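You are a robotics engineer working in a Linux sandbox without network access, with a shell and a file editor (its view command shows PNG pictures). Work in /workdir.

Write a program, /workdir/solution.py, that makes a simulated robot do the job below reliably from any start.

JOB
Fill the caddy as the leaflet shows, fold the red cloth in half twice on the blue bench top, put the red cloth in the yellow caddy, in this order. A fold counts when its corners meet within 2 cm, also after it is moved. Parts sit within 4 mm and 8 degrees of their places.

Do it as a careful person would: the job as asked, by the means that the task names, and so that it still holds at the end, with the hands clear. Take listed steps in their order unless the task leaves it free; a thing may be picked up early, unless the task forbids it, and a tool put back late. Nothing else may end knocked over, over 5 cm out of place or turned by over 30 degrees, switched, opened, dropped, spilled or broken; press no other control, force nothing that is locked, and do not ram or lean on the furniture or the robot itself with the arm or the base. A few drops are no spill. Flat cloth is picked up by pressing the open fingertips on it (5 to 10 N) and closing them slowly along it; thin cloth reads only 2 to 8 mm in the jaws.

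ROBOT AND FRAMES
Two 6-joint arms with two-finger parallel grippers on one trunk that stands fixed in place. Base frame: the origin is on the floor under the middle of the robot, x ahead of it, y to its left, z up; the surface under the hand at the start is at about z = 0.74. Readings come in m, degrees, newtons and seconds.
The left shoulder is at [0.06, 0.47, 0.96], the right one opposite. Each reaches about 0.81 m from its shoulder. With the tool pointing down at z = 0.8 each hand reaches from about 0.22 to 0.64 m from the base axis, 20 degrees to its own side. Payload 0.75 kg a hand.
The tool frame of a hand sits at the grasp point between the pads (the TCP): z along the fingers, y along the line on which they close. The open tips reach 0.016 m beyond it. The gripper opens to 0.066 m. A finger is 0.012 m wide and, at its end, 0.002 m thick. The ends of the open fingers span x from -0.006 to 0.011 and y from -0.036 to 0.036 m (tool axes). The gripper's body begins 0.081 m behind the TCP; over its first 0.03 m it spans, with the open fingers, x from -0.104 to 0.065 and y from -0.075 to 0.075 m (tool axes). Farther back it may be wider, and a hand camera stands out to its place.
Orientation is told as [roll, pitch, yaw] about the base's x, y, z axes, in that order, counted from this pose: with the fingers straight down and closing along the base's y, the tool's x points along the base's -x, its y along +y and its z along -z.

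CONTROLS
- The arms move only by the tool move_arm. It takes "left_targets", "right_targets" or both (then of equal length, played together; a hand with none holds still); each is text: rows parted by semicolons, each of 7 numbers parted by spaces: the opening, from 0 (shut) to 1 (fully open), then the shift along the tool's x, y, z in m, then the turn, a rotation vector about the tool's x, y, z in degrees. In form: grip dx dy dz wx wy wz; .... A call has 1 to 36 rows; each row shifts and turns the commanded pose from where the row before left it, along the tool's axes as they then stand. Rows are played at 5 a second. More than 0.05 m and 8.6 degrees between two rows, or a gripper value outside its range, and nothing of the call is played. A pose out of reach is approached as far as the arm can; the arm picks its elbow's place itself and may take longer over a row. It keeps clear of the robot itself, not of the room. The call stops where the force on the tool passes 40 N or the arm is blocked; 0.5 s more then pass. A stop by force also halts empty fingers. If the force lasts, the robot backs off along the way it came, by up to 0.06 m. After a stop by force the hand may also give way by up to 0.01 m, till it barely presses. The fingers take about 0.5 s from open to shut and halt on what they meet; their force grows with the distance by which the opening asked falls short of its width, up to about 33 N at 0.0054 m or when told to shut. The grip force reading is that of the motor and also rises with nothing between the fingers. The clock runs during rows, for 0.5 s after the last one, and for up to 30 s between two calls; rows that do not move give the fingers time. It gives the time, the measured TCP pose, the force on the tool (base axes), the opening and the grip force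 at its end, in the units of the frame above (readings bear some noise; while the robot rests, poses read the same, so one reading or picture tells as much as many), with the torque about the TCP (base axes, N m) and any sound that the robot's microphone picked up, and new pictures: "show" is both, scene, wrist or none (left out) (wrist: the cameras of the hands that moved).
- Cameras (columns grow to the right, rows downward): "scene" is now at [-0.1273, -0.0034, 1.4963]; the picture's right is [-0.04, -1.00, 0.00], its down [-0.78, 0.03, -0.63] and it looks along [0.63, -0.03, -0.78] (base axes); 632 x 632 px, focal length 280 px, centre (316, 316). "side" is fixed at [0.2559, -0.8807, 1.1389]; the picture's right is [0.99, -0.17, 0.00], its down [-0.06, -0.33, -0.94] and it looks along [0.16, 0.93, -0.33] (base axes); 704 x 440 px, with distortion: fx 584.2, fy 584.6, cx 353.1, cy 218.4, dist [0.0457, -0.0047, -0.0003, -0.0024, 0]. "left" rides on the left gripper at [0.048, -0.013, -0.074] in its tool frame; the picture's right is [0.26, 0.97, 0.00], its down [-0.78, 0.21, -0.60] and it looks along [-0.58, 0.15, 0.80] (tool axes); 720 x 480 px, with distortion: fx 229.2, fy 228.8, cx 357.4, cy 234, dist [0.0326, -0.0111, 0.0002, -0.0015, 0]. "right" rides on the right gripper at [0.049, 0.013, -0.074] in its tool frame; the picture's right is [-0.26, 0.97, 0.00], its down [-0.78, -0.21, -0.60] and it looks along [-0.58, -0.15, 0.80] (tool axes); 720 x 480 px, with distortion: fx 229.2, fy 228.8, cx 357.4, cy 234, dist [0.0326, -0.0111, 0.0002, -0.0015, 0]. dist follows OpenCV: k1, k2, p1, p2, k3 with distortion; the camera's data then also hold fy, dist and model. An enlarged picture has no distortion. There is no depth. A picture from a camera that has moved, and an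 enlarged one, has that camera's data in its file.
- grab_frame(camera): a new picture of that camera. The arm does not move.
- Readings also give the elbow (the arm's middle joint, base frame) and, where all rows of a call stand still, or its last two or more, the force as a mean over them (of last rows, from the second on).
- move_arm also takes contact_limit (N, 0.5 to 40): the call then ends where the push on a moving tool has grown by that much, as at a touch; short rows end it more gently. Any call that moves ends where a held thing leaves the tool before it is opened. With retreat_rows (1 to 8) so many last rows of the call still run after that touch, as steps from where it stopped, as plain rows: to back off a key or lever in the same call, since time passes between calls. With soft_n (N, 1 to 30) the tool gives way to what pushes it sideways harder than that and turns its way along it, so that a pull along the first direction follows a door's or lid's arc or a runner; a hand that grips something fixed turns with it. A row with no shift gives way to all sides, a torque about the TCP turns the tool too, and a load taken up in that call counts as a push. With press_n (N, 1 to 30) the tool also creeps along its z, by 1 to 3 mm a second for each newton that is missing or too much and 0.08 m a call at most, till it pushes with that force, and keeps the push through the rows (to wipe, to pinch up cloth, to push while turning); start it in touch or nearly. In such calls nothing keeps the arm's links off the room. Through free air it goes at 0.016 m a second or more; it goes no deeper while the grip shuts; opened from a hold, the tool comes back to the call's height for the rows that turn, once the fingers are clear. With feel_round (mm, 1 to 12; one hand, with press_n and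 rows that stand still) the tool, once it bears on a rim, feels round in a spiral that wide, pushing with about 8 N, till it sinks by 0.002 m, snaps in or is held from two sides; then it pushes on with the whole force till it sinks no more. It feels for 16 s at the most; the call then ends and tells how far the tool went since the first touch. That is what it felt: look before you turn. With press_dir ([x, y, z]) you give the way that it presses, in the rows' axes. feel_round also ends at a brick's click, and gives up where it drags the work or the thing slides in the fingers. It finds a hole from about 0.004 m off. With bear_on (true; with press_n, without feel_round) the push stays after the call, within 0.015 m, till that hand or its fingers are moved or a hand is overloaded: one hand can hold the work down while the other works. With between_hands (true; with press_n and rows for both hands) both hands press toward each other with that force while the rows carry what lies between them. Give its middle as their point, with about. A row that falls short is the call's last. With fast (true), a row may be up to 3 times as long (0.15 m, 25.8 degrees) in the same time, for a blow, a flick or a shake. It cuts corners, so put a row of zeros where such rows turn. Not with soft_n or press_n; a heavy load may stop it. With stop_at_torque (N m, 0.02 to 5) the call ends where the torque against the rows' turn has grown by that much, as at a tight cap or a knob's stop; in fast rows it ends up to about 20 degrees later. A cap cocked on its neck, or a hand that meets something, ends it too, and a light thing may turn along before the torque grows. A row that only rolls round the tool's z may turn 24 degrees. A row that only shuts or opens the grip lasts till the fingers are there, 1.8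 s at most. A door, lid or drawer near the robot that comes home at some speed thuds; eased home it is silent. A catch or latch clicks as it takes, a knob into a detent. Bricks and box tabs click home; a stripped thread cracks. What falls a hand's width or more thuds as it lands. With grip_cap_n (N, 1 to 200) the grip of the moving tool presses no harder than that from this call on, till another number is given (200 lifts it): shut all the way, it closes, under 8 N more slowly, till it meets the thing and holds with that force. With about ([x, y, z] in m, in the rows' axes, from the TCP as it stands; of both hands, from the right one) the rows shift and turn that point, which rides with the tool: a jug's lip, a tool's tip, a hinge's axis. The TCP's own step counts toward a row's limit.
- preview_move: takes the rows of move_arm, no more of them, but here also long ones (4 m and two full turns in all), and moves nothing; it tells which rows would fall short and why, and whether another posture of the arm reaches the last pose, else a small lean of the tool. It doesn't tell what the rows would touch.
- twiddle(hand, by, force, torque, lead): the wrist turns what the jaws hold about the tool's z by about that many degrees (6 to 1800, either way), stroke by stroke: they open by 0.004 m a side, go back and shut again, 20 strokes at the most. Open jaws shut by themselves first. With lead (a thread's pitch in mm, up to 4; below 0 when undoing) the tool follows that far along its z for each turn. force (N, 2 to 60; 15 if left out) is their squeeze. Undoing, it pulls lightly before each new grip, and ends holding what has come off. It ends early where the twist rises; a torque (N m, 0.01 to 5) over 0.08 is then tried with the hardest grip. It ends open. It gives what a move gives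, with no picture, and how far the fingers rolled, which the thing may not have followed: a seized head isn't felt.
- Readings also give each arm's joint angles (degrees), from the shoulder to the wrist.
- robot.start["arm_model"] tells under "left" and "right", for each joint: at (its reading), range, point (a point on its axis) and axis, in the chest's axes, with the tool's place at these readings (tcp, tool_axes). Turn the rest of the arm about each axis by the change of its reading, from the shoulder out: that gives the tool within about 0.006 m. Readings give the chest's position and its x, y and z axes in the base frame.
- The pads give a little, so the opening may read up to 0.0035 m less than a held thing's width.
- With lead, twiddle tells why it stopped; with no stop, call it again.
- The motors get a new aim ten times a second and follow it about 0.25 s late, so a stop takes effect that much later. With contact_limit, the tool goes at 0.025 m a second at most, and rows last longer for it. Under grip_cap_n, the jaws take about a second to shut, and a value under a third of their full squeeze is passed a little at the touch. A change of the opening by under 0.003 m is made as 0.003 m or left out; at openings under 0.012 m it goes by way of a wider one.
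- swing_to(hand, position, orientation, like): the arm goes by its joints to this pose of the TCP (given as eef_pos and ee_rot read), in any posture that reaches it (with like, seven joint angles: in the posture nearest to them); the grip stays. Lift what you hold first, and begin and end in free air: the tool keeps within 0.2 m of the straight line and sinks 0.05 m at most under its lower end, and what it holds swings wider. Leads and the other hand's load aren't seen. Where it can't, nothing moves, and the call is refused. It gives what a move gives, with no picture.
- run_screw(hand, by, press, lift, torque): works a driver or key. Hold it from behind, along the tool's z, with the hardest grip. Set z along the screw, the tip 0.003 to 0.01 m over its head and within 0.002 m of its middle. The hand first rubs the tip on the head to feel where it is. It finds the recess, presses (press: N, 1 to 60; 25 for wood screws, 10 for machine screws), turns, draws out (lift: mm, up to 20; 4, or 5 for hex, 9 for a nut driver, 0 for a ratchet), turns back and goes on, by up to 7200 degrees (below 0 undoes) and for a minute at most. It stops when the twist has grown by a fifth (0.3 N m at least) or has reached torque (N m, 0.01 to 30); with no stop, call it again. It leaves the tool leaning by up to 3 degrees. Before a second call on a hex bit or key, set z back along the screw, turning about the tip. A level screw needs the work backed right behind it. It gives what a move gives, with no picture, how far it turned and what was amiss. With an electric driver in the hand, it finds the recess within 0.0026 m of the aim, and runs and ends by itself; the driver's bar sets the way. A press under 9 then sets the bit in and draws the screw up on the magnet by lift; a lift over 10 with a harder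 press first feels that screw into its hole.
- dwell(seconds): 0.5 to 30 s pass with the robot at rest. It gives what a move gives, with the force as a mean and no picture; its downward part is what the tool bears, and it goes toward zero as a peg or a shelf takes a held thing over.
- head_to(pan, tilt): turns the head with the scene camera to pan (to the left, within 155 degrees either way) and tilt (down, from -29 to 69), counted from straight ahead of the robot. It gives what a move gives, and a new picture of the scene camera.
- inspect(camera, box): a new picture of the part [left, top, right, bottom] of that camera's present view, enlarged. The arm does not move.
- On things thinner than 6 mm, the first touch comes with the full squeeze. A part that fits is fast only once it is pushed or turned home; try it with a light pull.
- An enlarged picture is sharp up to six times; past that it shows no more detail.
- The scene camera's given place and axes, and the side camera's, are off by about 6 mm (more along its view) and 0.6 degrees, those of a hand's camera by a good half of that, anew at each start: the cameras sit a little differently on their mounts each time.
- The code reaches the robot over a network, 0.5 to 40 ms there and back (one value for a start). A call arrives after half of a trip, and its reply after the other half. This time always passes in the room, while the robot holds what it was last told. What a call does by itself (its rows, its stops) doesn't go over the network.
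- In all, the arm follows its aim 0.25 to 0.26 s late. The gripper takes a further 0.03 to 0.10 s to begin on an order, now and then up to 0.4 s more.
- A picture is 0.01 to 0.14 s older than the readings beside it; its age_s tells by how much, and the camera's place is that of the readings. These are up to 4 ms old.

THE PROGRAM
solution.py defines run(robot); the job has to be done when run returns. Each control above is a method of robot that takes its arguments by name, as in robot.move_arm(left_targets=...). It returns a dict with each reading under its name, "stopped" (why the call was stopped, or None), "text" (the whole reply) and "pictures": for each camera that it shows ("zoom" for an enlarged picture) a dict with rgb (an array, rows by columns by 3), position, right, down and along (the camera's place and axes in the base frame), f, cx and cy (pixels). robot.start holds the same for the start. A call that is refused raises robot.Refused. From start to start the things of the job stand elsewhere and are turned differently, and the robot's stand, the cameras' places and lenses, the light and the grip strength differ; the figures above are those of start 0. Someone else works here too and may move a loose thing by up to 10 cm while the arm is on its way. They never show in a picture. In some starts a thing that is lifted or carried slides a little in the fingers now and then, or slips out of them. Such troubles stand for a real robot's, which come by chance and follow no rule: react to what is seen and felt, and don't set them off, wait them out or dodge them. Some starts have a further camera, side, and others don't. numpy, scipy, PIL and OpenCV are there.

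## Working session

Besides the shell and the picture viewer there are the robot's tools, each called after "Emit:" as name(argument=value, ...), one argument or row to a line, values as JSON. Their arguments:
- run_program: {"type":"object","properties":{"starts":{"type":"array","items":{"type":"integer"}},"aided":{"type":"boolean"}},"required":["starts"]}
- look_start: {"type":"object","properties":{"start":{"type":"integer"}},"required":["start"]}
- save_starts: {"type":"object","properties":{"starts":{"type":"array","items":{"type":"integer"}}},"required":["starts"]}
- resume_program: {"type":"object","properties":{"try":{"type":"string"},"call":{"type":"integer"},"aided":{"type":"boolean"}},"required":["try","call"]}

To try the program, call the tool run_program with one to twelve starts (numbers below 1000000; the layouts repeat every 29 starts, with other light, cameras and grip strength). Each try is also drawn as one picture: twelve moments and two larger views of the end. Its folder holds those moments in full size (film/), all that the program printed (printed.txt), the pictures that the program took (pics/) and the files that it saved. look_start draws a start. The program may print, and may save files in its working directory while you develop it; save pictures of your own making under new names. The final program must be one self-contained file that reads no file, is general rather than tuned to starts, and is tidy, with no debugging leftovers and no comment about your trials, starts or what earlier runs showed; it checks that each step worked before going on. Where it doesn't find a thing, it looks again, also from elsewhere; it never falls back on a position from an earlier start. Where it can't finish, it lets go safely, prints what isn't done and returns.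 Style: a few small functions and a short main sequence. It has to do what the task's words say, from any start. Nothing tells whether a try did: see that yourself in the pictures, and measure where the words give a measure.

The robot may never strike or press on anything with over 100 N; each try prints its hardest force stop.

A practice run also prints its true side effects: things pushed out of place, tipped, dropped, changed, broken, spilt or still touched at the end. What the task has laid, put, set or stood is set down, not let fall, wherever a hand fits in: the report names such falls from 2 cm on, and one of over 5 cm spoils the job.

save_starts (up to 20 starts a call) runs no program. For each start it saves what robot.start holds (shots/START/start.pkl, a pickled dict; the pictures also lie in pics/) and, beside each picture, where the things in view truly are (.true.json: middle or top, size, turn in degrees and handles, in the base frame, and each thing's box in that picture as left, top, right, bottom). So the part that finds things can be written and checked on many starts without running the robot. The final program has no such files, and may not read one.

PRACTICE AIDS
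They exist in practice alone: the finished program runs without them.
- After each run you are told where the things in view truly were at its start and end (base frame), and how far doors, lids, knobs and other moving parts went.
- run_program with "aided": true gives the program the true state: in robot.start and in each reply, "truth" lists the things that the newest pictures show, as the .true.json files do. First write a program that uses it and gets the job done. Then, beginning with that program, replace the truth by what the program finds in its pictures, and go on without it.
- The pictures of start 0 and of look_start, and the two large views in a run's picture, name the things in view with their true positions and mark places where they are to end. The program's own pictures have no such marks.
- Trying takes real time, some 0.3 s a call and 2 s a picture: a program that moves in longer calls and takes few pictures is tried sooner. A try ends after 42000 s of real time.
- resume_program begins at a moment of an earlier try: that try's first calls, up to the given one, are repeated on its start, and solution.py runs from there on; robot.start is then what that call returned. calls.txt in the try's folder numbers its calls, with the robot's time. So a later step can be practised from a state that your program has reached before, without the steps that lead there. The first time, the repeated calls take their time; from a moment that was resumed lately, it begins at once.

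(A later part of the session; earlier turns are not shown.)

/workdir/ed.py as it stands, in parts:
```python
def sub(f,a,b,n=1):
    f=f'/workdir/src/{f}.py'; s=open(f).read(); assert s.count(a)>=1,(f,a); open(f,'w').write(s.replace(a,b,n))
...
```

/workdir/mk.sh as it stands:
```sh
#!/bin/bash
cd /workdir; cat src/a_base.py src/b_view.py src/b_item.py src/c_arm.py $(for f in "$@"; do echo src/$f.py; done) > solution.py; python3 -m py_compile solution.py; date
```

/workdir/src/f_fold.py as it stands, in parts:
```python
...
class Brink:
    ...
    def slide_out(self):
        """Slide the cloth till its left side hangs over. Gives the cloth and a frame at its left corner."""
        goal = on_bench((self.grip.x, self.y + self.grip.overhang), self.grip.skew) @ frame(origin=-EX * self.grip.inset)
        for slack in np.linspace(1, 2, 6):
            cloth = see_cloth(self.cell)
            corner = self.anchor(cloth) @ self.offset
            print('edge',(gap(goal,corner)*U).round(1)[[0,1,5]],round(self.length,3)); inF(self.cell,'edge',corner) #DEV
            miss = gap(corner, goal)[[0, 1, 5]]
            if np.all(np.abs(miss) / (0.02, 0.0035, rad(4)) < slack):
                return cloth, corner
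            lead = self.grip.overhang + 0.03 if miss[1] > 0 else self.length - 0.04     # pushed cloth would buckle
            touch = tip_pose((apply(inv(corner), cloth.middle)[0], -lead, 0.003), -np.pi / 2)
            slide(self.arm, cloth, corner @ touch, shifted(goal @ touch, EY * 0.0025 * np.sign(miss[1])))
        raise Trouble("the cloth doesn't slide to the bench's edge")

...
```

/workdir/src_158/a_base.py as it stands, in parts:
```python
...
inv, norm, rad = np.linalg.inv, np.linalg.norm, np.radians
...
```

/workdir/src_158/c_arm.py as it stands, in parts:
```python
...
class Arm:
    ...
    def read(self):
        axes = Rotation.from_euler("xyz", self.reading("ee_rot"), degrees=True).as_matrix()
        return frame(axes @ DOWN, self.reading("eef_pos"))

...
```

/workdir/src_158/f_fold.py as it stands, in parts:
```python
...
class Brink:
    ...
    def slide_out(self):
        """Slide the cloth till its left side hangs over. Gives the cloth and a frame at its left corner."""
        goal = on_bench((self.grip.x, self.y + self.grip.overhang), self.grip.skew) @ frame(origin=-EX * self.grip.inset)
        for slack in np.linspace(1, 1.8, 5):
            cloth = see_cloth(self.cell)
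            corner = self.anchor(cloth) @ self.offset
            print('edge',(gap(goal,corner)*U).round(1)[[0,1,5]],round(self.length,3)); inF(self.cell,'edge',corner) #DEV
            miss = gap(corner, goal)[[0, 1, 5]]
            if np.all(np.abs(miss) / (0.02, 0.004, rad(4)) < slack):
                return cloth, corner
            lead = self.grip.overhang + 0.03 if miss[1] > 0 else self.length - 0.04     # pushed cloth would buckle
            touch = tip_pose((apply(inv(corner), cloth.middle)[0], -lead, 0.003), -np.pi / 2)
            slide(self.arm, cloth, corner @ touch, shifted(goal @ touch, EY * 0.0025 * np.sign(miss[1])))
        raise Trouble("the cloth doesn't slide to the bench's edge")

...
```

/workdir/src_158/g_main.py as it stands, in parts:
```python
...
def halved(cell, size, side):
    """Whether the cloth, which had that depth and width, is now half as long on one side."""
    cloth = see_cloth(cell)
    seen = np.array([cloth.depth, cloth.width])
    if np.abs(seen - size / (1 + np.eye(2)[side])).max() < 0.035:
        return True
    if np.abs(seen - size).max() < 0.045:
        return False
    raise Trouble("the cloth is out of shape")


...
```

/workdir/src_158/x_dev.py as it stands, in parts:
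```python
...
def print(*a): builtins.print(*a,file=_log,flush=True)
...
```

View /workdir/mont.png

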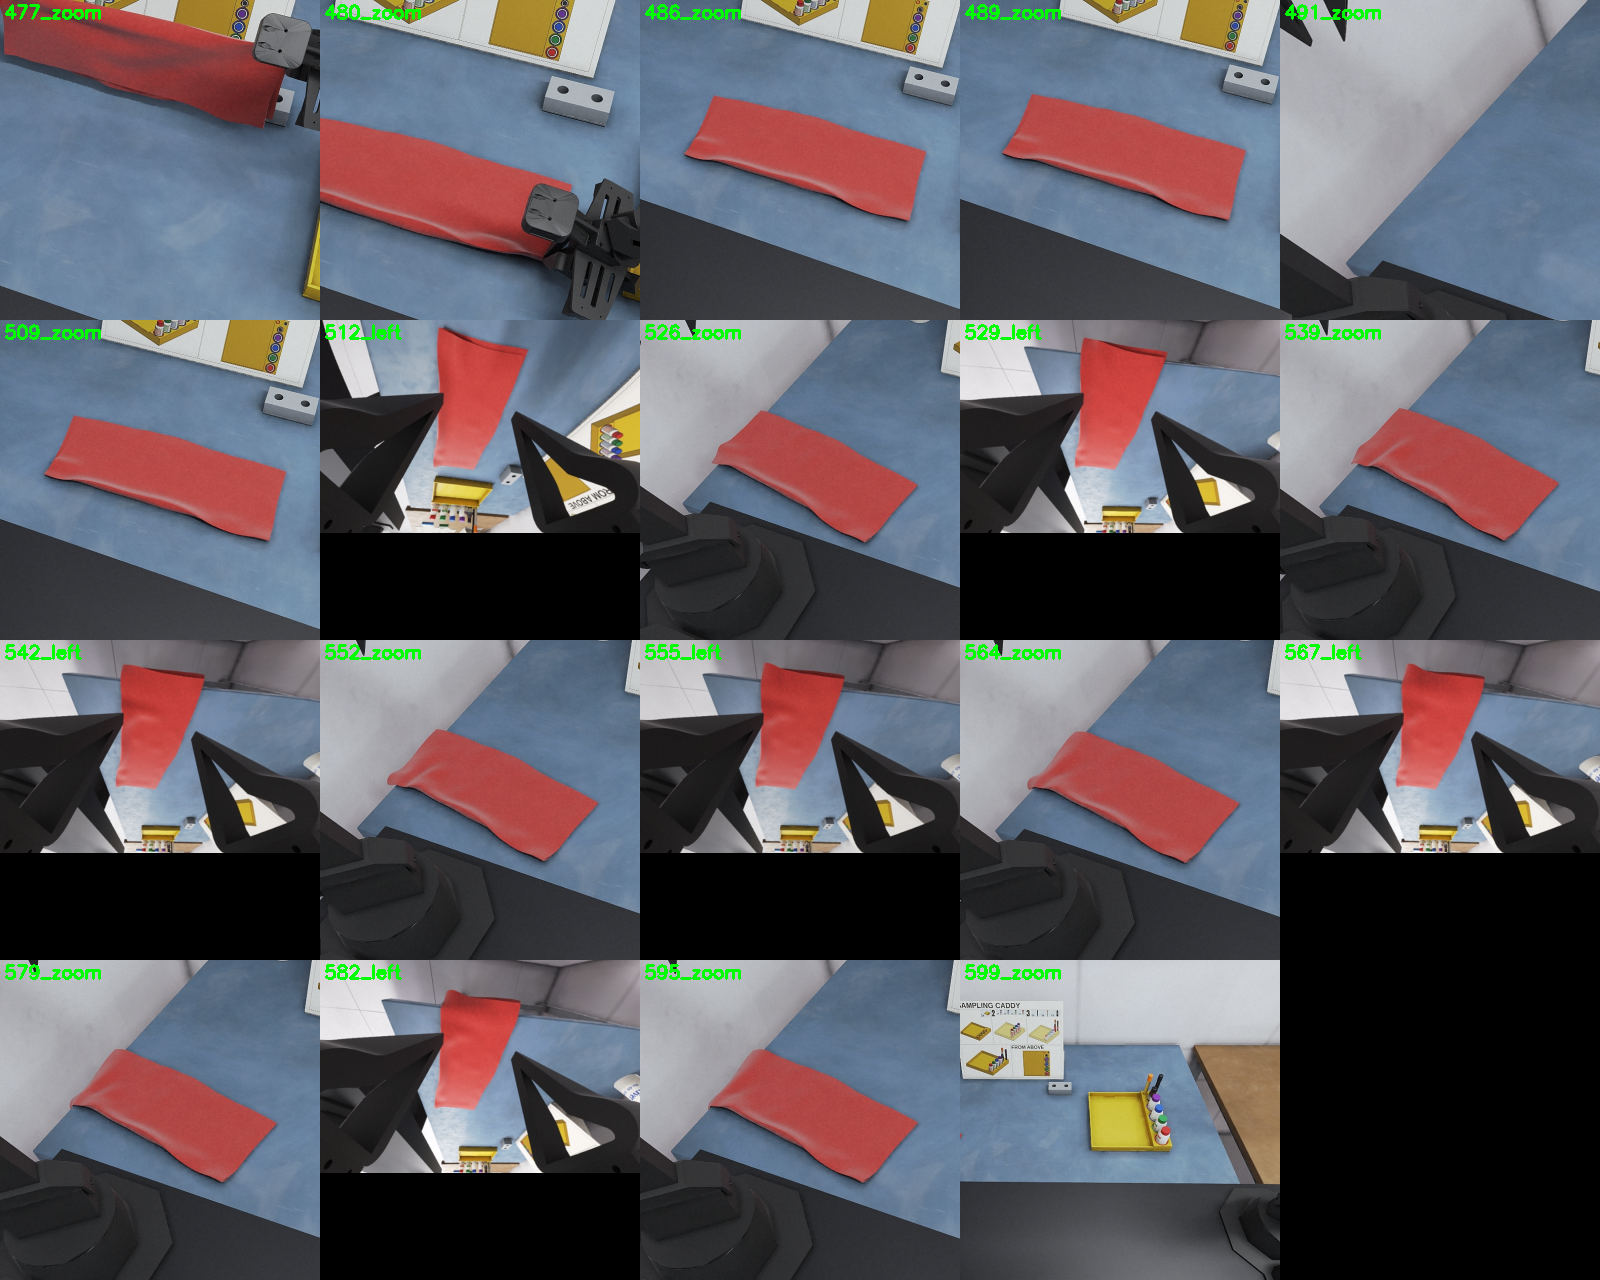

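```bash
cd /workdir && cat > t134.py <<'E'
import re,glob,sys,numpy as np
n=0
for f in sorted(sum((glob.glob(f'runs/{r}_start*/log.txt') for r in range(130,169) if r!=165),[])):
    L=open(f).read().split('\n')
    E=[(np.array(re.search(r'\[(.*?)\]',l)[1].split(),float).round().astype(int).tolist(),float(l.split()[-1])) for l in L if l.startswith('edge [')]
    if not E: continue
    n+=1
    for k,g in (('strip',[e for e,l in E if l>.3]),('pack',[e for e,l in E if l<.3])):
        if len(g)>3 or any(abs(e[2])>4 for e in g[1:]) or (k=='pack' and g and abs(g[0][2])>12): print(f[5:-8],k,g)
print(n)
E
python3 t134.py; cat src/d_fill.py | grep -v "#DEV"
```

```text
134_start241 pack [[-14, -215, 10], [-4, 5, -1], [-2, -9, 1], [-5, -1, 0]]
134_start243 pack [[-24, -210, 14], [-13, 0, 1]]
134_start248 pack [[-23, -208, 19], [-9, 1, 2]]
134_start249 pack [[-24, -211, 14], [-1, -5, 1]]
134_start250 pack [[-26, -219, 15], [-9, 0, 2]]
136_start251 pack [[-24, -222, 19], [-3, 2, 0]]
136_start255 pack [[-33, -229, 23], [-8, 2, 0]]
136_start257 pack [[-18, -218, 14], [-9, -1, 2]]
137_start268 pack [[-28, -213, 20], [-9, 5, 2], [-2, -1, -1]]
137_start270 pack [[-26, -228, 21], [0, 2, 1]]
138_start275 pack [[-29, -214, 20], [-6, 5, 1], [-4, -4, 0]]
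144_start283 pack [[-37, -236, 27], [-5, 6, 1], [-7, -2, 0]]
144_start284 strip [[21, -283, -1], [7, -8, -1], [6, -7, -1], [1, 2, 0]]
144_start284 pack [[-37, -238, 29], [-1, 6, 1], [-4, -13, 0], [-1, 0, -2]]
145_start301 pack [[-18, -211, 10], [-7, 5, 0], [-6, -6, 0], [-9, -6, 1]]
145_start303 pack [[-8, -206, 4], [-5, -6, 1], [-8, -8, 0], [-10, -7, 0], [-11, -4, 0]]
145_start304 pack [[-37, -221, 22], [-5, -5, 1], [-12, -1, 1]]
150_start319 pack [[-21, -224, 17], [-8, 1, 2]]
150_start325 pack [[-40, -223, 29], [-3, 10, 0], [-4, -7, 0], [-3, -1, 0]]
151_start33 strip [[104, -525, -24], [6, -8, -4], [-3, -8, -3], [-2, 0, -2]]
153_start120 strip [[107, -525, -24], [3, -10, -5], [4, -2, -5]]
153_start149 strip [[107, -532, -24], [10, -8, -5], [-7, -6, -2], [-5, -6, -2]]
154_start341 pack [[-16, -212, 12], [-2, 6, 0], [-4, -8, 2], [-4, -1, 0]]
157_start323 pack [[41, -199, 0], [-8, -6, 3], [-8, -6, 0], [-3, -3, -1]]
157_start357 pack [[0, -202, 3], [-6, 5, 0], [-6, -6, 0], [2, 2, -2]]
160_start332 pack [[-2, -201, 0], [-6, -6, 0], [-8, -9, 1], [-9, -5, 0]]
160_start367 pack [[-18, -214, 14], [-4, -9, 2], [-8, -2, 1]]
162_start342 pack [[-32, -216, 21], [-8, 9, 1], [-7, -12, 0], [-3, 1, -1]]
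162_start344 strip [[14, -375, -1], [-1, -11, -3], [-4, -9, -3], [-5, -1, -2]]
162_start367 pack [[-33, -208, 22], [-2, 4, 0]]
164_start381 pack [[38, -210, 4], [-5, -6, 0], [-8, -7, 0], [-8, -6, 0]]
167_start410 pack [[39, -192, 5], [-7, -5, -2], [-3, -8, -1], [-7, -3, 0]]
167_start413 pack [[-27, -202, 17], [-11, -2, 3]]
167_start419 pack [[-6, -201, 2], [-3, -10, 1], [-7, -6, 0], [-6, -3, 1]]
168_start423 strip [[15, -356, 1], [2, -14, -10], [11, -6, -10], [9, -4, -9], [8, 0, -9], [14, -1, -10]]
168_start427 pack [[-22, -205, 15], [-2, 4, 0]]
168_start430 strip [[18, -333, -1], [-5, -9, -1], [-9, -8, 0], [-3, 2, 0]]
168_start432 pack [[-29, -224, 16], [-7, -6, 2], [-4, 1, 0]]
168_start434 pack [[-12, -212, 8], [-5, 7, 2], [-6, -7, 0], [-4, 0, 0]]
183
# ---------------------------------------------------------------- filling the caddy

CARRY = 0.135                       # how far a part is lifted to pass over the others
BODY = list(itertools.product(np.linspace(-0.11, 0.07, 13), np.linspace(-0.08, 0.08, 12), [-0.081]))   # the gripper's underside


def corners_round(part, pose, margin):
    reach = part.radius + margin
    return apply(pose, list(itertools.product((-reach, reach), (-reach, reach), (-0.01, part.height + 0.005))))


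def seat(caddy, part):
    """A part's pose in its hole."""
    return caddy @ frame(origin=(*HOLES[part.name][:2], FLOOR))


def grasp(part, foot, yaw, tilt):
    return tool_pose(foot + UP * part.grip, yaw, tilt)


def placing(goal, grip, yaw):
    """The tool's pose, at about that yaw, that puts a part on the goal; grip is the tool's pose in the part's frame."""
    return goal @ frame(turn(UP * (yaw + np.pi / 2 - heading((goal @ grip)[:, 1])))) @ grip


def approach(arm, hand):
    """Two poses on the way to a grip: high over the parts, and just behind it."""
    hover = hand @ frame(origin=(0, 0, -0.055))
    return arm.raised(hover, max(0.06, BENCH + 0.2 - hover[2, 3])), hover


def work_area(cell):
    y = cell.caddy[1, 3]
    return np.array(list(itertools.product((0.2, 0.7), (y - 0.36, y + 0.5), (BENCH, BENCH + 0.12))))


def overview(cell):
    """A scene picture of the work area; if the caddy has been moved, it is found anew."""
    cell.clear()
    if abs(cell.reply["head pan, tilt"][0]) > 5:
        cell.turn_head(0)
    view, corners = cell.scene(work_area(cell)), caddy_corners(cell.caddy)
    eye, _, met = fit_caddy(view, cell.caddy, (0.003, 0.005))
    if met.sum() < 80 or np.abs(view.pixel(corners, eye) - view.pixel(corners)).max() > 3:
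        survey(cell)
        view = cell.scene(work_area(cell))
    return view


def lookouts(cell, view):
    """Pictures to search in, each with its camera: the scene's, then the hands' from above."""
    yield view, cell.scene
    for arm, aside, tilt in ((cell.right, 0, 15), (cell.left, 0.35, 15), (cell.right, 0.05, -10)):
        y = np.clip(cell.caddy[1, 3] + aside, arm.shoulder[1] - 0.4, arm.shoulder[1] + 0.4)
        arm.swing(arm.raised(tool_pose((0.3, y, 1.1), 0, rad(tilt)), 0))
        yield arm.look(work_area(cell)), arm.look
        arm.park()


def seated(cell, part):
    """Whether a part shows where it belongs: its cap to the scene camera, or else its outline to any."""
    goal = seat(cell.caddy, part)
    for _, camera in lookouts(cell, None):
        view = camera(corners_round(part, goal, 0.03))
        if camera == cell.scene and cap_cover(view, part, goal) > 0.3:
            return True
        pose, share = fit_part(view, part, goal, (0.004, 0.004, 0.003, 0.003, 0.003))
        if share > 0.42 and cap_cover(view, part, pose) > 0.1:
            return True
    return False


def candidates(cell, scene, part):
    """Poses in which a part seems to stand, or else to lie, each with the share of its edges that were met."""
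    for attitudes, spread, leans in ((UPRIGHT, (0.012, 0.012, 0.003), (0.003, 0.06)), (LYING, (0.003, 0.008, 0.008), [0.1])):
        for view, camera in lookouts(cell, scene):
            for guess in find_part(view, part, attitudes):
                close = camera(corners_round(part, guess, 0.03))
                for lean in leans:
                    pose, share = fit_part(close, part, guess, (*spread, lean, lean))
                    if share > 0.47 and plausible(close, part, pose):
                        yield settled(close, part, pose), share


def locate(cell, scene, part, tried):
    """A part's pose, or None. Faint candidates, and those tried in vain, count only if no better one turns up."""
    best, merit = None, 0
    for pose, share in candidates(cell, scene, part):
        share -= 0.13 * sum(norm((pose - other)[:3, 3]) < 0.03 and abs(pose - other)[2, 2] < 0.5 for other in tried)
        if share > merit:
            best, merit = pose, share
        if merit > 0.55:
            break
    cell.clear()
    return best


def awkwardness(arm, part, foot, yaw, tilt):
    """How awkward it is to hold a standing part in this way; inf if the arm can't."""
    pose = grasp(part, foot, yaw, tilt)
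    swerve, stretch = np.arccos(np.cos(yaw - arm.bearing(foot))), arm.stretch(shifted(pose, UP * 0.04))
    bend = arm.bend(pose)
    if swerve > rad(160) - 2 * tilt * (tilt > rad(20)) or not 0.2 + 0.25 * np.sin(tilt) < stretch <= STRETCH or bend < 0.2:
        return np.inf
    to_eye = unit(((pose @ arm.mount)[:3, 3] - foot)[:2])
    ways = [(seat(arm.cell.caddy, other)[:3, 3] - foot)[:2] for other in PARTS[:PARTS.index(part)]]
    hidden = any(norm(way) < 0.055 and unit(way) @ to_eye > 0.7 for way in ways)
    strain = 10 * max(0, stretch - 0.555) + 2 * max(0, 0.35 - bend)
    return tilt + swerve * (0.05 + tilt) + strain + hidden


def plan(arm, part, start, goal, tilts):
    """The least awkward way to move a part between two points: the tool's pose in the part's frame and its yaw
    at the goal. None if there is no way."""
    yaws, ways = rad(np.arange(0, 360, 10)), []
    for tilt in rad(tilts):
        costs = np.array([[awkwardness(arm, part, foot, yaw, tilt) for yaw in yaws] for foot in (start, goal)])
        ways.append((costs.min(1).sum(), tilt, *yaws[costs.argmin(1)]))
    cost, tilt, yaw, end_yaw = min(ways)
    return (grasp(part, 0, yaw, tilt), end_yaw) if cost < np.inf else None


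def free_spots(cell, view):
    """Points of the bench and of the caddy's bay with nothing near them."""
    tones = colours(view)
    bench = np.array(list(itertools.product(np.arange(0.28, 0.56, 0.02), np.arange(-0.7, 0.3, 0.02), [BENCH])))
    bay = apply(cell.caddy, list(itertools.product((-0.09, -0.06, -0.03), (-0.08, -0.04, 0, 0.04, 0.08), [FLOOR])))
    round_them = [along(angle) * reach for angle in rad(np.arange(0, 360, 20)) for reach in (0.01, 0.022, 0.034)]
    return np.concatenate([spots[sample(np.float32(tones == colour), view.pixel(spots[:, None] + round_them)).min(1) > 0.5]
                           for spots, colour in ((bench, "bench"), (bay, "yellow"))])


def choose_move(cell, spots, part, foot):
    """Arm, goal, grip and last yaw for a standing part: into the hole if that can be done, else to a better place."""
    goal = seat(cell.caddy, part)
    for arm in (cell.right, cell.left):
        way = plan(arm, part, foot, goal[:3, 3], range(0, 31, 5))
        if way and (arm is cell.right or arm.stretch(placing(goal, *way)) < 0.56):
            return arm, goal, *way
    top = UP * (part.grip + 0.04)
    arm = min(cell.arms, key=lambda arm: arm.least_tilt(foot + top) + (arm is cell.left) * 0.1)

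    def by_way_of(spot):
        """The lean that the move to a spot needs, and how awkward it is to set down there and to take up again."""
        tilt, again = max(arm.least_tilt(at + top) for at in (foot, spot)), cell.right.least_tilt(spot + top)
        if tilt + again == np.inf:
            return np.inf, tilt
        return (min(awkwardness(arm, part, spot, arm.bearing(spot) + swerve, tilt) for swerve in (-0.5, 0, 0.5))
                + 2 * awkwardness(cell.right, part, spot, cell.right.bearing(spot), again)
                + 0.2 * norm(spot - foot) + 5 * max(0, 0.33 - spot[0])), tilt

    costs, tilts = np.reshape([by_way_of(spot) for spot in spots], (-1, 2)).T
    for i in np.argsort(costs)[:np.isfinite(costs).sum()]:
        way = plan(arm, part, foot, spots[i], np.degrees(tilts[i]) + np.arange(0, 7, 2))
        if way:
            return arm, frame(origin=spots[i]), *way
    raise Trouble(f"no arm can move the {part.name}")


def choose_rescue(cell, spots, part, pose, view):
    """The same for a part that has fallen over. Leaning fingers stand it up by its cap;
    where they have no room, it is first taken by its body and laid elsewhere."""
    busy = view.blank(np.float32(~np.isin(colours(view), ("bench", "yellow"))), Cloth(view).outline)
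    busy = cv2.blur(view.blank(busy, corners_round(part, pose, 0.005)), (7, 7))
    by_cap = [tip_pose((0.6 * part.cap_radius, 0, part.cap_foot + 0.004), 0, tilt) for tilt in rad([60, 70])]
    by_body = [tip_pose((0.6 * part.radius, 0, 0.6 * part.shoulder), 0, tilt, roll)
               for tilt in rad([90, 70, 110]) for roll in (0, np.pi)]
    places = [frame(turn(UP * yaw), spot) for spot in sorted(spots, key=lambda spot: norm(spot - pose[:3, 3]))
              for yaw in rad(np.arange(0, 360, 15))]

    def works(arm, hand):
        body = apply(hand, BODY)
        crowded = (sample(busy, view.pixel(body)[None])[0] > 0.5) & (body[:, 2] < BENCH + 0.095)
        return not crowded.any() and all(map(arm.manages, (hand, *approach(arm, hand), arm.raised(hand, CARRY))))

    def beds(arm):
        for place in places:
            near = [place @ frame(LYING[i]) @ frame(origin=(-part.radius, 0, -part.height / 2)) for i in (0, -2, 2)]
            ends = apply(near[0], [UP * 0, UP * part.height])
            if norm(spots[:, None] - ends, axis=2).min(0).max() < 0.027 and all(works(arm, bed @ by_cap[1]) for bed in near):
                yield near[0]

    for grip, arm in itertools.product(by_cap + by_body, (cell.right, cell.left)):
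        if works(arm, pose @ grip):
            for goal in places if grip[2, 3] > part.shoulder else beds(arm):
                if works(arm, goal @ grip):
                    return arm, goal, grip, heading((goal @ grip)[:, 1]) - np.pi / 2
    raise Trouble(f"no arm can pick up the fallen {part.name}")


def take(arm, part, pose, grip):
    """Grip a part, with the tool at that pose in its frame, and lift it."""
    high, hover = approach(arm, pose @ grip)
    width = 2 * (part.cap_radius if grip[2, 3] > part.shoulder else part.radius)
    arm.swing(high)
    arm.grip = width / 0.066 + 0.33
    arm.move(hover)
    view = arm.look(corners_round(part, pose, 0.025))
    seen, share = fit_near(view, part, pose)
    if share < 0.45:
        raise Trouble(f"the {part.name} is no longer there")
    goal = settled(view, part, seen) @ grip @ frame(origin=(-0.0015, 0, 0))
    arm.move(goal @ frame(origin=(0, 0, -0.012)), step=0.02)
    arm.settle(goal, 0.0025, 3)
    arm.jaws(*np.arange(arm.grip - 0.07, (width - 0.002) / 0.066, -0.055), 0, 0, grip_cap_n=25)
    if not width - 0.005 < arm.reading("finger_gap") < 2 * part.radius + 0.004:
        raise Trouble(f"the fingers missed the {part.name}")
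    hand = arm.hand()
    arm.held = inv(hand) @ settled(view, part, seen)
    arm.move(shifted(hand, UP * 0.034), arm.raised(hand, CARRY), step=0.015)


def sight_held(arm, part, sightings, hole=()):
    """Measure how the part lies in the fingers, in a picture that also holds the points round its hole.
    Reflections and edges behind it can mislead, so of the weighted sightings the one nearest to the others counts."""
    hand, weight = arm.hand(), 1
    view = arm.look([*corners_round(part, hand @ arm.held, 0.02), *hole])
    pose, share = fit_part(view, part, hand @ arm.held, (0.004, 0.004, 0.004, 0.03, 0.03))
    slid, more = max((fit_part(view, part, hand @ arm.held, (0.008, 0.008, 0.02, lean, lean)) for lean in (0.03, 0.25)),
                     key=lambda fit: fit[1])
    if max(share, more) < 0.45:
        raise Trouble(f"the {part.name} isn't seen in the fingers")
    if more > share + 0.12:
        pose, sightings[:] = slid, [(inv(hand) @ slid, 0)]
    if part.shiny and len(hole):
        pose, clearness = fit_foot(view, part, pose, (hand @ sightings[-1][0])[:3, 3])
        weight = (clearness / 0.085) ** 2
    sightings.insert(0, (inv(hand) @ pose, weight))
    arm.held = min((held for held, _ in sightings),
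                   key=lambda held: sum(weight * norm((held - other)[:3, 3]) for other, weight in sightings))
    return view


def sight_hole(arm, part, goal, sightings):
    """Look at the held part over the caddy. Gives its seat as the arm would go to it, if enough of the caddy shows."""
    caddy = arm.cell.caddy
    view = sight_held(arm, part, sightings, corners_round(part, seat(caddy, part), 0.04)[::2] + UP * RIM)
    eye, _, met = fit_caddy(view, caddy)
    return seat(view.pose @ inv(eye) @ caddy, part) if met.sum() >= 20 else goal


def hold_over(arm, goal, yaw, height):
    return arm.raised(placing(goal, inv(arm.held), yaw), height)


def lower(arm, goal, mouth):
    """Lower the held part's foot to the goal, or till it meets something; it is brought dead on line
    at the height of the hole's mouth. Gives the height that is left, and the aim and the pose of the first touch."""
    lagging, foot, touch = 0, (arm.hand() @ arm.held)[:3, 3], (arm.aim, arm.hand())
    for _ in range(40):
        miss, height = goal[:3, 3] - foot, foot[2] - goal[2, 3]
        if height < 0.001 or lagging > 0.0045:
            break
        inside = height < mouth - 0.005
        off_line = 0 < height - mouth < 0.005 and norm(miss[:2]) > 0.0006 and lagging < 0.002
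        drop = min(height, 0.005) if inside else 0 if off_line else 0.002
        hand = arm.hand()
        due = foot + arm.creep(arm.held[:3, 3], np.r_[miss[:2] * (0 if inside else 0.8), -drop])
        if lagging < 0.0018:
            touch = arm.aim, hand
        foot = (arm.hand() @ arm.held)[:3, 3]
        lagging = max(0, 0.9 * lagging + foot[2] - due[2])
    return foot[2] - goal[2, 3], touch


def let_go(arm, room):
    """Open by so much, undo any spring of the arm to the side, and withdraw."""
    hand = arm.hand()
    arm.jaws(*np.minimum((np.r_[0.003, 0.007, room] + arm.reading("finger_gap")) / 0.066, 1))
    arm.held = None
    arm.settle(shifted(hand, UP * (arm.hand() - hand)[2, 3]), 0.003, 2)
    arm.move(arm.raised(hand, 0.035), arm.raised(hand, 0.09), step=0.015)


def feel_in(arm, goal):
    """Feel round for the hole with a part that bears on its rim. Gives the height that is left."""
    arm.cell.call("move_arm", **{f"{arm.side}_targets": "0 0 0 0 0 0 0; 0 0 0 0 0 0 0"},
                  press_n=5, feel_round=4, press_dir=(-arm.hand()[2, :3]).tolist())
    arm.aim, arm.stopped = arm.read(), True
    return (arm.hand() @ arm.held - goal)[2, 3]


def insert(arm, part, yaw):
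    """Put the held part into its hole."""
    goal, mouth = seat(arm.cell.caddy, part), RIM - FLOOR
    arm.carry(hold_over(arm, goal, yaw, CARRY))
    for attempt in range(4):
        sightings = [(arm.held, 1)]
        for height in (0.055, 0.035 - 0.004 * attempt, 0.012):
            arm.move(hold_over(arm, goal, yaw, mouth + height), step=0.015)
            goal = sight_hole(arm, part, goal, sightings)
        left, _ = lower(arm, goal, mouth)
        if 0.008 < left < mouth - 0.006:
            left, _ = lower(arm, goal, mouth)
        if left > 0.012:
            left = feel_in(arm, goal)
        if left < 0.012:
            return let_go(arm, 0.011)
        arm.move(arm.raised(arm.hand(), 0.03), step=0.01)
    raise Trouble(f"the {part.name} doesn't go into its hole")


def set_down(arm, part, goal, yaw):
    """Set the held part down on the bench."""
    arm.carry(hold_over(arm, goal, yaw, CARRY))
    sightings = [(arm.held, 1)]
    for height in (0.06, 0.03):
        arm.move(hold_over(arm, goal, yaw, height), step=0.015)
        with contextlib.suppress(Trouble):
            sight_held(arm, part, sightings)
    arm.move(hold_over(arm, goal, yaw, 0.014), step=0.015)
    _, (light, plumb) = lower(arm, frame(origin=(*(arm.hand() @ arm.held)[:2, 3], goal[2, 3] - 0.003 - 0.017 * goal[2, 2])), -1)
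    arm.cell.play({arm: [(light, arm.grip)]})
    for _ in range(3):                  # the touch pushes the hand aside, which leans the part
        astray = np.r_[(plumb - arm.hand())[:2, 3], 0]
        if norm(astray) > 0.001:
            arm.creep(np.zeros(3), astray)
    let_go(arm, 0.028)


def recover(arm, part, spots):
    """After a mishap: stand a part that is still held by its cap on a free spot, and withdraw."""
    with contextlib.suppress(Trouble):
        hand = arm.hand()
        if arm.held is None or arm.reading("finger_gap") < 0.008:
            return let_go(arm, 0.015)
        for spot in sorted(spots, key=lambda spot: norm(spot - hand[:3, 3])):
            goal, grip, yaw = frame(origin=spot), inv(arm.held), arm.bearing(spot)
            if grip[2, 3] > part.shoulder and arm.manages(shifted(placing(goal, grip, yaw), UP * 0.03)):
                arm.move(arm.raised(hand, 0.034), arm.raised(hand, 0.08), step=0.015)
                return set_down(arm, part, goal, yaw)
    withdraw(arm.cell)


def move_on(cell, view, part, pose):
    """Move a part on from a pose. Tells whether it went to its hole."""
    spots = free_spots(cell, view)
    arm, goal, grip, yaw = (choose_move(cell, spots, part, pose[:3, 3]) if pose[2, 2] > 0.5 else
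                            choose_rescue(cell, spots, part, pose, view))
    direct = np.allclose(goal, seat(cell.caddy, part))
    try:
        take(arm, part, pose, grip)
        insert(arm, part, yaw) if direct else set_down(arm, part, goal, yaw)
    except Trouble:
        recover(arm, part, spots)
        raise
    return direct


def stow(cell, part):
    """Bring a part into its hole, by way of the bench where no one grip reaches both places. Tells whether it is in."""
    view, tried = overview(cell), []
    for _ in range(10):
        pose, direct = locate(cell, view, part, tried), False
        if pose is None:
            break
        try:
            direct = move_on(cell, view, part, pose)
        except Trouble as trouble:
            print(f"{trouble}; trying again")
            tried.append(pose)
        view = overview(cell)
        if direct and seated(cell, part):
            return True
        if len(tried) == 4:
            break
    return False


def fill(cell):
    """Stow the four bottles, then the rest. A part that can't be had is tried again once others are out of its way."""
    left = list(PARTS)
    for part in PARTS[:4] + PARTS * 2:
        if part in left and stow(cell, part):
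            left.remove(part)
    if left:
        raise Trouble(f"not in its hole: {', '.join(part.name for part in left)}")
```

```bash
cd /workdir && python3 - <<'E'
from ed import *
sub('f_fold',"(0.02, 0.0035, rad(4))","(0.02, 0.004, rad(4))")
sub('f_fold',"""            lead = self.grip.overhang + 0.03 if miss[1] > 0 else self.length - 0.04     # pushed cloth would buckle
""","""            pulled = miss[1] > 0.03 * (abs(miss[2]) > rad(6))       # pushed cloth would buckle
            lead = self.grip.overhang + 0.03 if pulled else self.length - 0.04
""")
sub('g_main',"np.abs(seen - size).max() < 0.045","np.abs(seen - size).max() < 0.06")
E
cat src/b_item.py | grep -v "#DEV" | sed -n '1,215p'
```

```text
# ---------------------------------------------------------------- the parts

Part = collections.namedtuple("Part", "name cap body height radius shoulder cap_radius cap_foot grip shiny", defaults=[False])
BOTTLE = (0.085, 0.0177, 0.06, 0.0135, 0.07, 0.087)
PEN = (0.125, 0.0067, 0.1, 0.0077, 0.1, 0.114)
PARTS = [*(Part(colour, colour, "white", *BOTTLE) for colour in ("purple", "blue", "green", "red")),
         Part("spirit", "black", "black", 0.089, 0.0124, 0.062, 0.0095, 0.072, 0.089, shiny=True),
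         Part("thermometer", "orange", "grey", *PEN, shiny=True), Part("marker", "black", "black", *PEN)]

UPRIGHT = [np.eye(3)]               # the axes of a part that stands, and of one that has fallen over
LYING = [turn(UP * yaw) @ turn([0, np.pi / 2, 0]) for yaw in rad(np.arange(0, 360, 6))]

PALETTE = [                         # how things show, in shade and in gloss
    ("bench", 130, 155, 180), ("bench", 158, 176, 200), ("white", 215, 215, 215), ("grey", 115, 120, 132),
    ("black", 55, 52, 56), ("black", 85, 84, 90), ("yellow", 200, 175, 50), ("yellow", 235, 225, 150),
    ("yellow", 160, 130, 30), ("orange", 225, 135, 50), ("orange", 230, 160, 95), ("purple", 170, 88, 208),
    ("purple", 170, 122, 205), ("blue", 70, 125, 215), ("blue", 105, 155, 230), ("green", 80, 187, 117),
    ("green", 104, 182, 146), ("red", 217, 86, 85), ("red", 225, 135, 133)]


def colours(view):
    """For each pixel, the name of the nearest colour of the palette; the bench sets the white balance."""
    def tone(rgb):
        return np.log(np.asarray(rgb) + 12) @ [[1.6, 0, 0.15], [-1.6, 1, 0.15], [0, -1, 0.15]]

    ahead = view.on_plane(np.indices(view.rgb.shape[:2])[::-1].transpose(1, 2, 0), BENCH)[..., 0]
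    bench = view.rgb[(view.rgb[..., 2] > 1.1 * view.rgb[..., 0] + 5) & (ahead > 0.25) & (ahead < 0.85)]
    gains = PALETTE[0][1:] / np.median(bench, 0) if len(bench) else np.ones(3)
    tones = tone(view.rgb * np.sqrt(gains * gains.mean()))
    return np.array([name for name, *_ in PALETTE])[np.argmin([norm(tones - tone(rgb), axis=2) for _, *rgb in PALETTE], 0)]


def coverage(view, mask, feet, axis, heights, widths):
    """For each foot of a part, the share of points at these heights and sideways offsets that fall on the mask."""
    sides = unit(np.cross(axis, feet - view.pose[:3, 3]))[:, None]
    height, width = np.array(list(itertools.product(heights, widths))).T[..., None]
    return np.nan_to_num(sample(mask.astype(np.float32), view.pixel(feet[:, None] + axis * height + sides * width))).mean(1)


def ground(view, tones):
    """Where a picture shows the bench, the caddy or the cloth."""
    return (tones == "bench") | (yellowness(view.rgb) > 0.17) | (redness(view.rgb) > 0.2)


def likeness(view, masks, part, feet, axis):
    """For each foot, how well the masks of cap, body and ground fit on and round the part, from 0 to 1."""
    def share(which, heights, widths):
        return coverage(view, masks[which], feet, axis, heights, widths)

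    cap, body = np.linspace(part.cap_foot, part.height, 4), np.linspace(part.height - 0.08, part.cap_foot - 0.025, 5)
    inside, outside = np.array([-0.7, 0, 0.7]), np.array([-1, 1])
    return (share(0, cap, inside * part.cap_radius) * (0.4 + 0.6 * share(1, body, inside * part.radius))
            * (1 - share(0, cap, outside * (part.cap_radius + 0.004)))
            * (1 - share(0, [part.height + 1.5 * part.cap_radius + 0.004], inside * part.cap_radius) / 2)
            * (1 - share(1, body, outside * (part.radius + 0.004)))
            * (1 if axis[2] > 0.5 else 0.3 + 0.7 * share(2, np.r_[body, cap], outside * (part.radius + 0.012))))


def find_part(view, part, attitudes):
    """The likeliest poses of a part in a picture, best first; it is UPRIGHT or LYING."""
    tones = colours(view)
    gloss = (tones == "white") & (part.shiny and attitudes is LYING)
    masks, cap = (tones == part.cap, (tones == part.body) | gloss, ground(view, tones)), (part.cap_foot + part.height) / 2
    height = BENCH + 0.002 + (cap if attitudes is UPRIGHT else part.radius)
    caps = view.on_plane(np.argwhere(masks[0][::2, ::2])[:, ::-1] * 2, height)
    caps = caps[(caps[:, 0] > 0.17) & (caps[:, 0] < 0.8)][:30000]
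    caps = caps[::1 + len(caps) * len(attitudes) // 200000]
    scores = np.array([likeness(view, masks, part, caps - axes[:, 2] * cap, axes[:, 2]) for axes in attitudes if len(caps)])
    for _ in range(4):
        if scores.max(initial=0) > 0.15:
            which, where = np.unravel_index(scores.argmax(), scores.shape)
            yield frame(attitudes[which], caps[where]) @ frame(origin=-UP * cap)
            scores = scores * (norm(caps - caps[where], axis=1) > 0.03)


def cap_cover(view, part, pose):
    """The share of a part's cap that shows in its colour."""
    return coverage(view, colours(view) == part.cap, pose[None, :3, 3], pose[:3, 2],
                    np.linspace(part.cap_foot + 0.003, part.height, 5), np.linspace(-0.6, 0.6, 5) * part.cap_radius)[0]


def plausible(view, part, pose):
    """Whether the cap has its colour there, and a fallen part has bench, caddy or cloth on both sides."""
    beside = coverage(view, ground(view, colours(view)), pose[None, :3, 3], pose[:3, 2],
                      np.linspace(-0.015, part.height + 0.015, 9), np.array([-1, 1]) * (part.radius + 0.015))
    return cap_cover(view, part, pose) > 0.22 and (pose[2, 2] > 0.5 or beside[0] > 0.5)


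def settled(view, part, pose):
    """A part's seen pose, made upright; or else made level and slid along the line of sight onto the bench."""
    axes, cap, eye = UPRIGHT[0], apply(pose, UP * part.grip), view.pose[:3, 3]
    if pose[2, 2] < 0.5:
        axes = turn(UP * heading(pose[:, 2])) @ LYING[0]
        cap = eye + (cap - eye) * (BENCH + 0.002 + part.radius - eye[2]) / (cap - eye)[2]
    return frame(axes, cap) @ frame(origin=-UP * part.grip)


def part_edges(part, eye):
    """Short edges on a part's outline and under its cap, seen from a point; all in the part's frame."""
    facing, edges = heading(eye), []
    for radius, low, high in ((part.radius, 0.001, part.shoulder), (part.cap_radius, part.cap_foot, part.height - 0.001)):
        half = np.arccos(min(radius / norm(eye[:2]), 1))
        for side, z in itertools.product((-half, half), np.arange(low + 0.002, high - 0.002, 0.002)):
            edges.append([along(facing + side) * radius + UP * (z + end) for end in (0, 0.0005)])
        rims = [(low, eye[2] > 0 or low > 0.001)] + [(high, eye[2] < high)] * (low > 0.001)
        for z, near in rims:
            for angle in np.linspace(-half, half, 20) if near else np.linspace(half, 2 * np.pi - half, 28):
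                edges.append([along(facing + angle + end) * radius + UP * z for end in (-0.02, 0.02)])
    return np.transpose(edges, (1, 0, 2))


def contrast(before, after):
    """Over 1 where two colours differ clearly."""
    return norm(before - after, axis=-1) / (0.0125 * (before + after).mean(-1) + 2)


def fit_part(view, part, pose, spread):
    """A part's pose (origin at its foot) fitted to a picture, and the share of its edges there that were met.

    The spread bounds the shift of its top and its lean from the given pose.
    """
    edges = part_edges(part, apply(inv(pose), view.pose[:3, 3])) - UP * part.height
    smooth, blurred = (cv2.GaussianBlur(view.rgb, (0, 0), sigma) for sigma in (1, 2.5))
    steps = np.random.default_rng(0).uniform(-1, 1, (3000, 6)) * np.r_[spread, 0]
    tops = pose @ frame(origin=UP * part.height) @ np.array([nudge(step) for step in steps])
    middle, normal = middles(view.pixel(apply_each(tops, edges[:, ::2])))
    scores = np.nansum(np.minimum(contrast(sample(blurred, middle + 2 * normal), sample(blurred, middle - 2 * normal)), 6), 1)

    def strength(pixels):
        rows = sample(smooth, pixels)
        return np.log2(1 + contrast(rows[:, :-4], rows[:, 4:]))

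    fits = []
    for top in tops[np.argsort(-scores)[:6]]:
        x, _, met = fit_edges(lambda x: view.pixel(apply(top @ nudge(np.r_[x, 0]), edges)), strength,
                              np.array(spread) / 2, (10, 6, 4, 3, 3))
        top = top @ nudge(np.r_[x, 0])
        shown = np.isfinite(sample(smooth[..., 0], view.pixel(apply(top, edges)))).mean()
        fits.append((top @ frame(origin=-UP * part.height), met.mean() / max(shown, 0.6)))
    return max(fits, key=lambda fit: fit[1])


def fit_foot(view, part, pose, foot):
    """A shiny part mirrors what is under it, so its foot shows well only against a dark hole; edges beyond the
    expected foot are shadows. Gives the pose, leaned about the grip, whose foot lies on such an edge, and how clear that is."""
    facing = heading(apply(inv(pose), view.pose[:3, 3]))
    arc = [along(facing + angle) * part.radius + UP * 0.001 for angle in np.linspace(-0.7, 0.7, 15)]
    leans = np.arange(-33, 8) * 0.002
    poses = np.array([pose @ frame(turn(along(facing - np.pi / 2) * lean), UP * part.grip) @ frame(origin=-UP * part.grip)
                      for lean in leans + apply(inv(pose), foot) @ along(facing) / part.grip])
    red = np.log(sample(view.rgb[..., 0] + 10, view.pixel(apply_each(poses, np.array([arc]))[0])))
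    drops = np.fmax(np.percentile(red[:-4] - red[4:], 20, axis=1), 0.15 * (leans[2:-2] == 0))
    return poses[2 + drops.argmax()], drops.max()


def fit_near(view, part, pose):
    """The same for a part near a pose; where its edges are faint, the search starts from its colours."""
    fits = [fit_part(view, part, pose, (0.015, 0.015, 0.009, 0.02, 0.02))]
    if fits[0][1] < 0.55:
        fits += [fit_part(view, part, pose, spread)
                 for spread in ((0.027, 0.027, 0.012, 0.03, 0.03), (0.012, 0.012, 0.009, 0.13, 0.13))]
        seeded = [fit_part(view, part, guess, (0.004, 0.004, 0.008, 0.02, 0.02))
                  for guess in find_part(view, part, UPRIGHT if pose[2, 2] > 0.5 else LYING)]
        fits += [fit for fit in seeded if norm((fit[0] - pose)[:2, 3]) < 0.03]
    return max(fits, key=lambda fit: fit[1])
```

```bash
cd /workdir && ls && cat mkf.sh && cat strip.py && wc -l src/[a-g]_*.py
```

```text
S.py
__pycache__
c1.sh
c2.sh
cal.py
cal2.py
cal3.py
cal4.py
cands.pkl
cg.py
e.py
ed.py
f1.py
final_122.py
gg.py
gr.sh
held.pkl
heldseq.pkl
hp.py
k1.py
k2.py
lay.py
lg.sh
lg2.sh
lib.py
ly.py
lying.pkl
m1.png
m2.png
m2.py
m3.png
m3.py
m4.py
m5.py
m6.py
m7.py
mk.sh
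mkf.sh
mont.png
mont.py
mp.py
p1.py
p10.py
p11.py
p12.py
p2.py
p3.py
p4.py
p5.py
p6.py
p7.py
p8.py
p9.py
pics
pk.py
plot.png
q
q.sh
qt.py
queue.txt
rect.pkl
rq.py
runs
sf.py
shots
sm.py
sol_158.py
solution.py
sp.py
src
src_110
src_116
src_121
src_130
src_136
src_137
src_143
src_147
src_150
src_155
src_158
src_old
st.py
st1.py
st10.py
st11.py
st12.py
st13.py
st2.py
st3.py
st4.py
st5.py
st6.py
st7.py
st8.py
st9.py
start0
strip.py
surveys.pkl
t1.py
t10.py
t100.py
t11.py
t110.py
t111.py
t112.py
t113.py
t114.py
t12.py
t120.py
t121.py
t122.py
t123.py
t124.py
t125.py
t126.py
t127.py
t128.py
t129.py
t13.py
t130.py
t131.py
t132.py
t133.py
t134.py
t14.py
t15.py
t16.py
t17.py
t18.py
t19.py
t2.py
t20.py
t21.py
t22.py
t23.py
t24.py
t25.py
t26.py
t27.py
t28.py
t29.py
t3.py
t30.py
t31.py
t32.py
t33.py
t34.py
t4.py
t40.py
t5.py
t50.py
t51.py
t52.pkl
t52.py
t53.py
t54.py
t55.py
t56.py
t57.py
t6.py
t60.py
t61.py
t62.py
t63.py
t64.py
t65.py
t66.py
t67.py
t68.py
t69.py
t7.py
t70.py
t71.py
t72.py
t73.py
t74.py
t8.py
t80.py
t81.py
t81_0.pkl
t81_1.pkl
t82.py
t83.py
t83_0.pkl
t83_1.pkl
t84.py
t85.py
t86.py
t87.py
t9.py
t90.py
t91.pkl
t91.py
t92.pkl
t92.py
t93.py
t94.pkl
t94.py
t95.py
t96.py
t97.py
t98.py
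t99.py
takes.pkl
tr.py
v
ws.py
#!/bin/bash
/workdir/mk.sh d_fill e_haul f_fold x_dev x_dev2 g_main x_resume
# strip.py: build the final, self-contained solution.py
import re,subprocess
s=''.join(open(f'/workdir/src/{n}.py').read().rstrip('\n')+'\n\n\n' for n in 'a_base b_view b_item c_arm d_fill e_haul f_fold g_main'.split())
s='\n'.join(l for l in s.split('\n') if '#DEV' not in l).rstrip('\n')+'\n'
open('/workdir/solution.py','w').write(s); compile(s,'s','exec')
print(len(s.split('\n')),'lines; longest',max(map(len,s.split('\n'))),'; leftovers',re.findall(r"\b(?:V\[|TRUTH|keep\(|say\(|mm\()",s))
   118 src/a_base.py
   167 src/b_item.py
   285 src/b_view.py
   401 src/c_arm.py
   402 src/d_fill.py
   121 src/e_haul.py
   436 src/f_fold.py
   110 src/g_main.py
  2040 total
```

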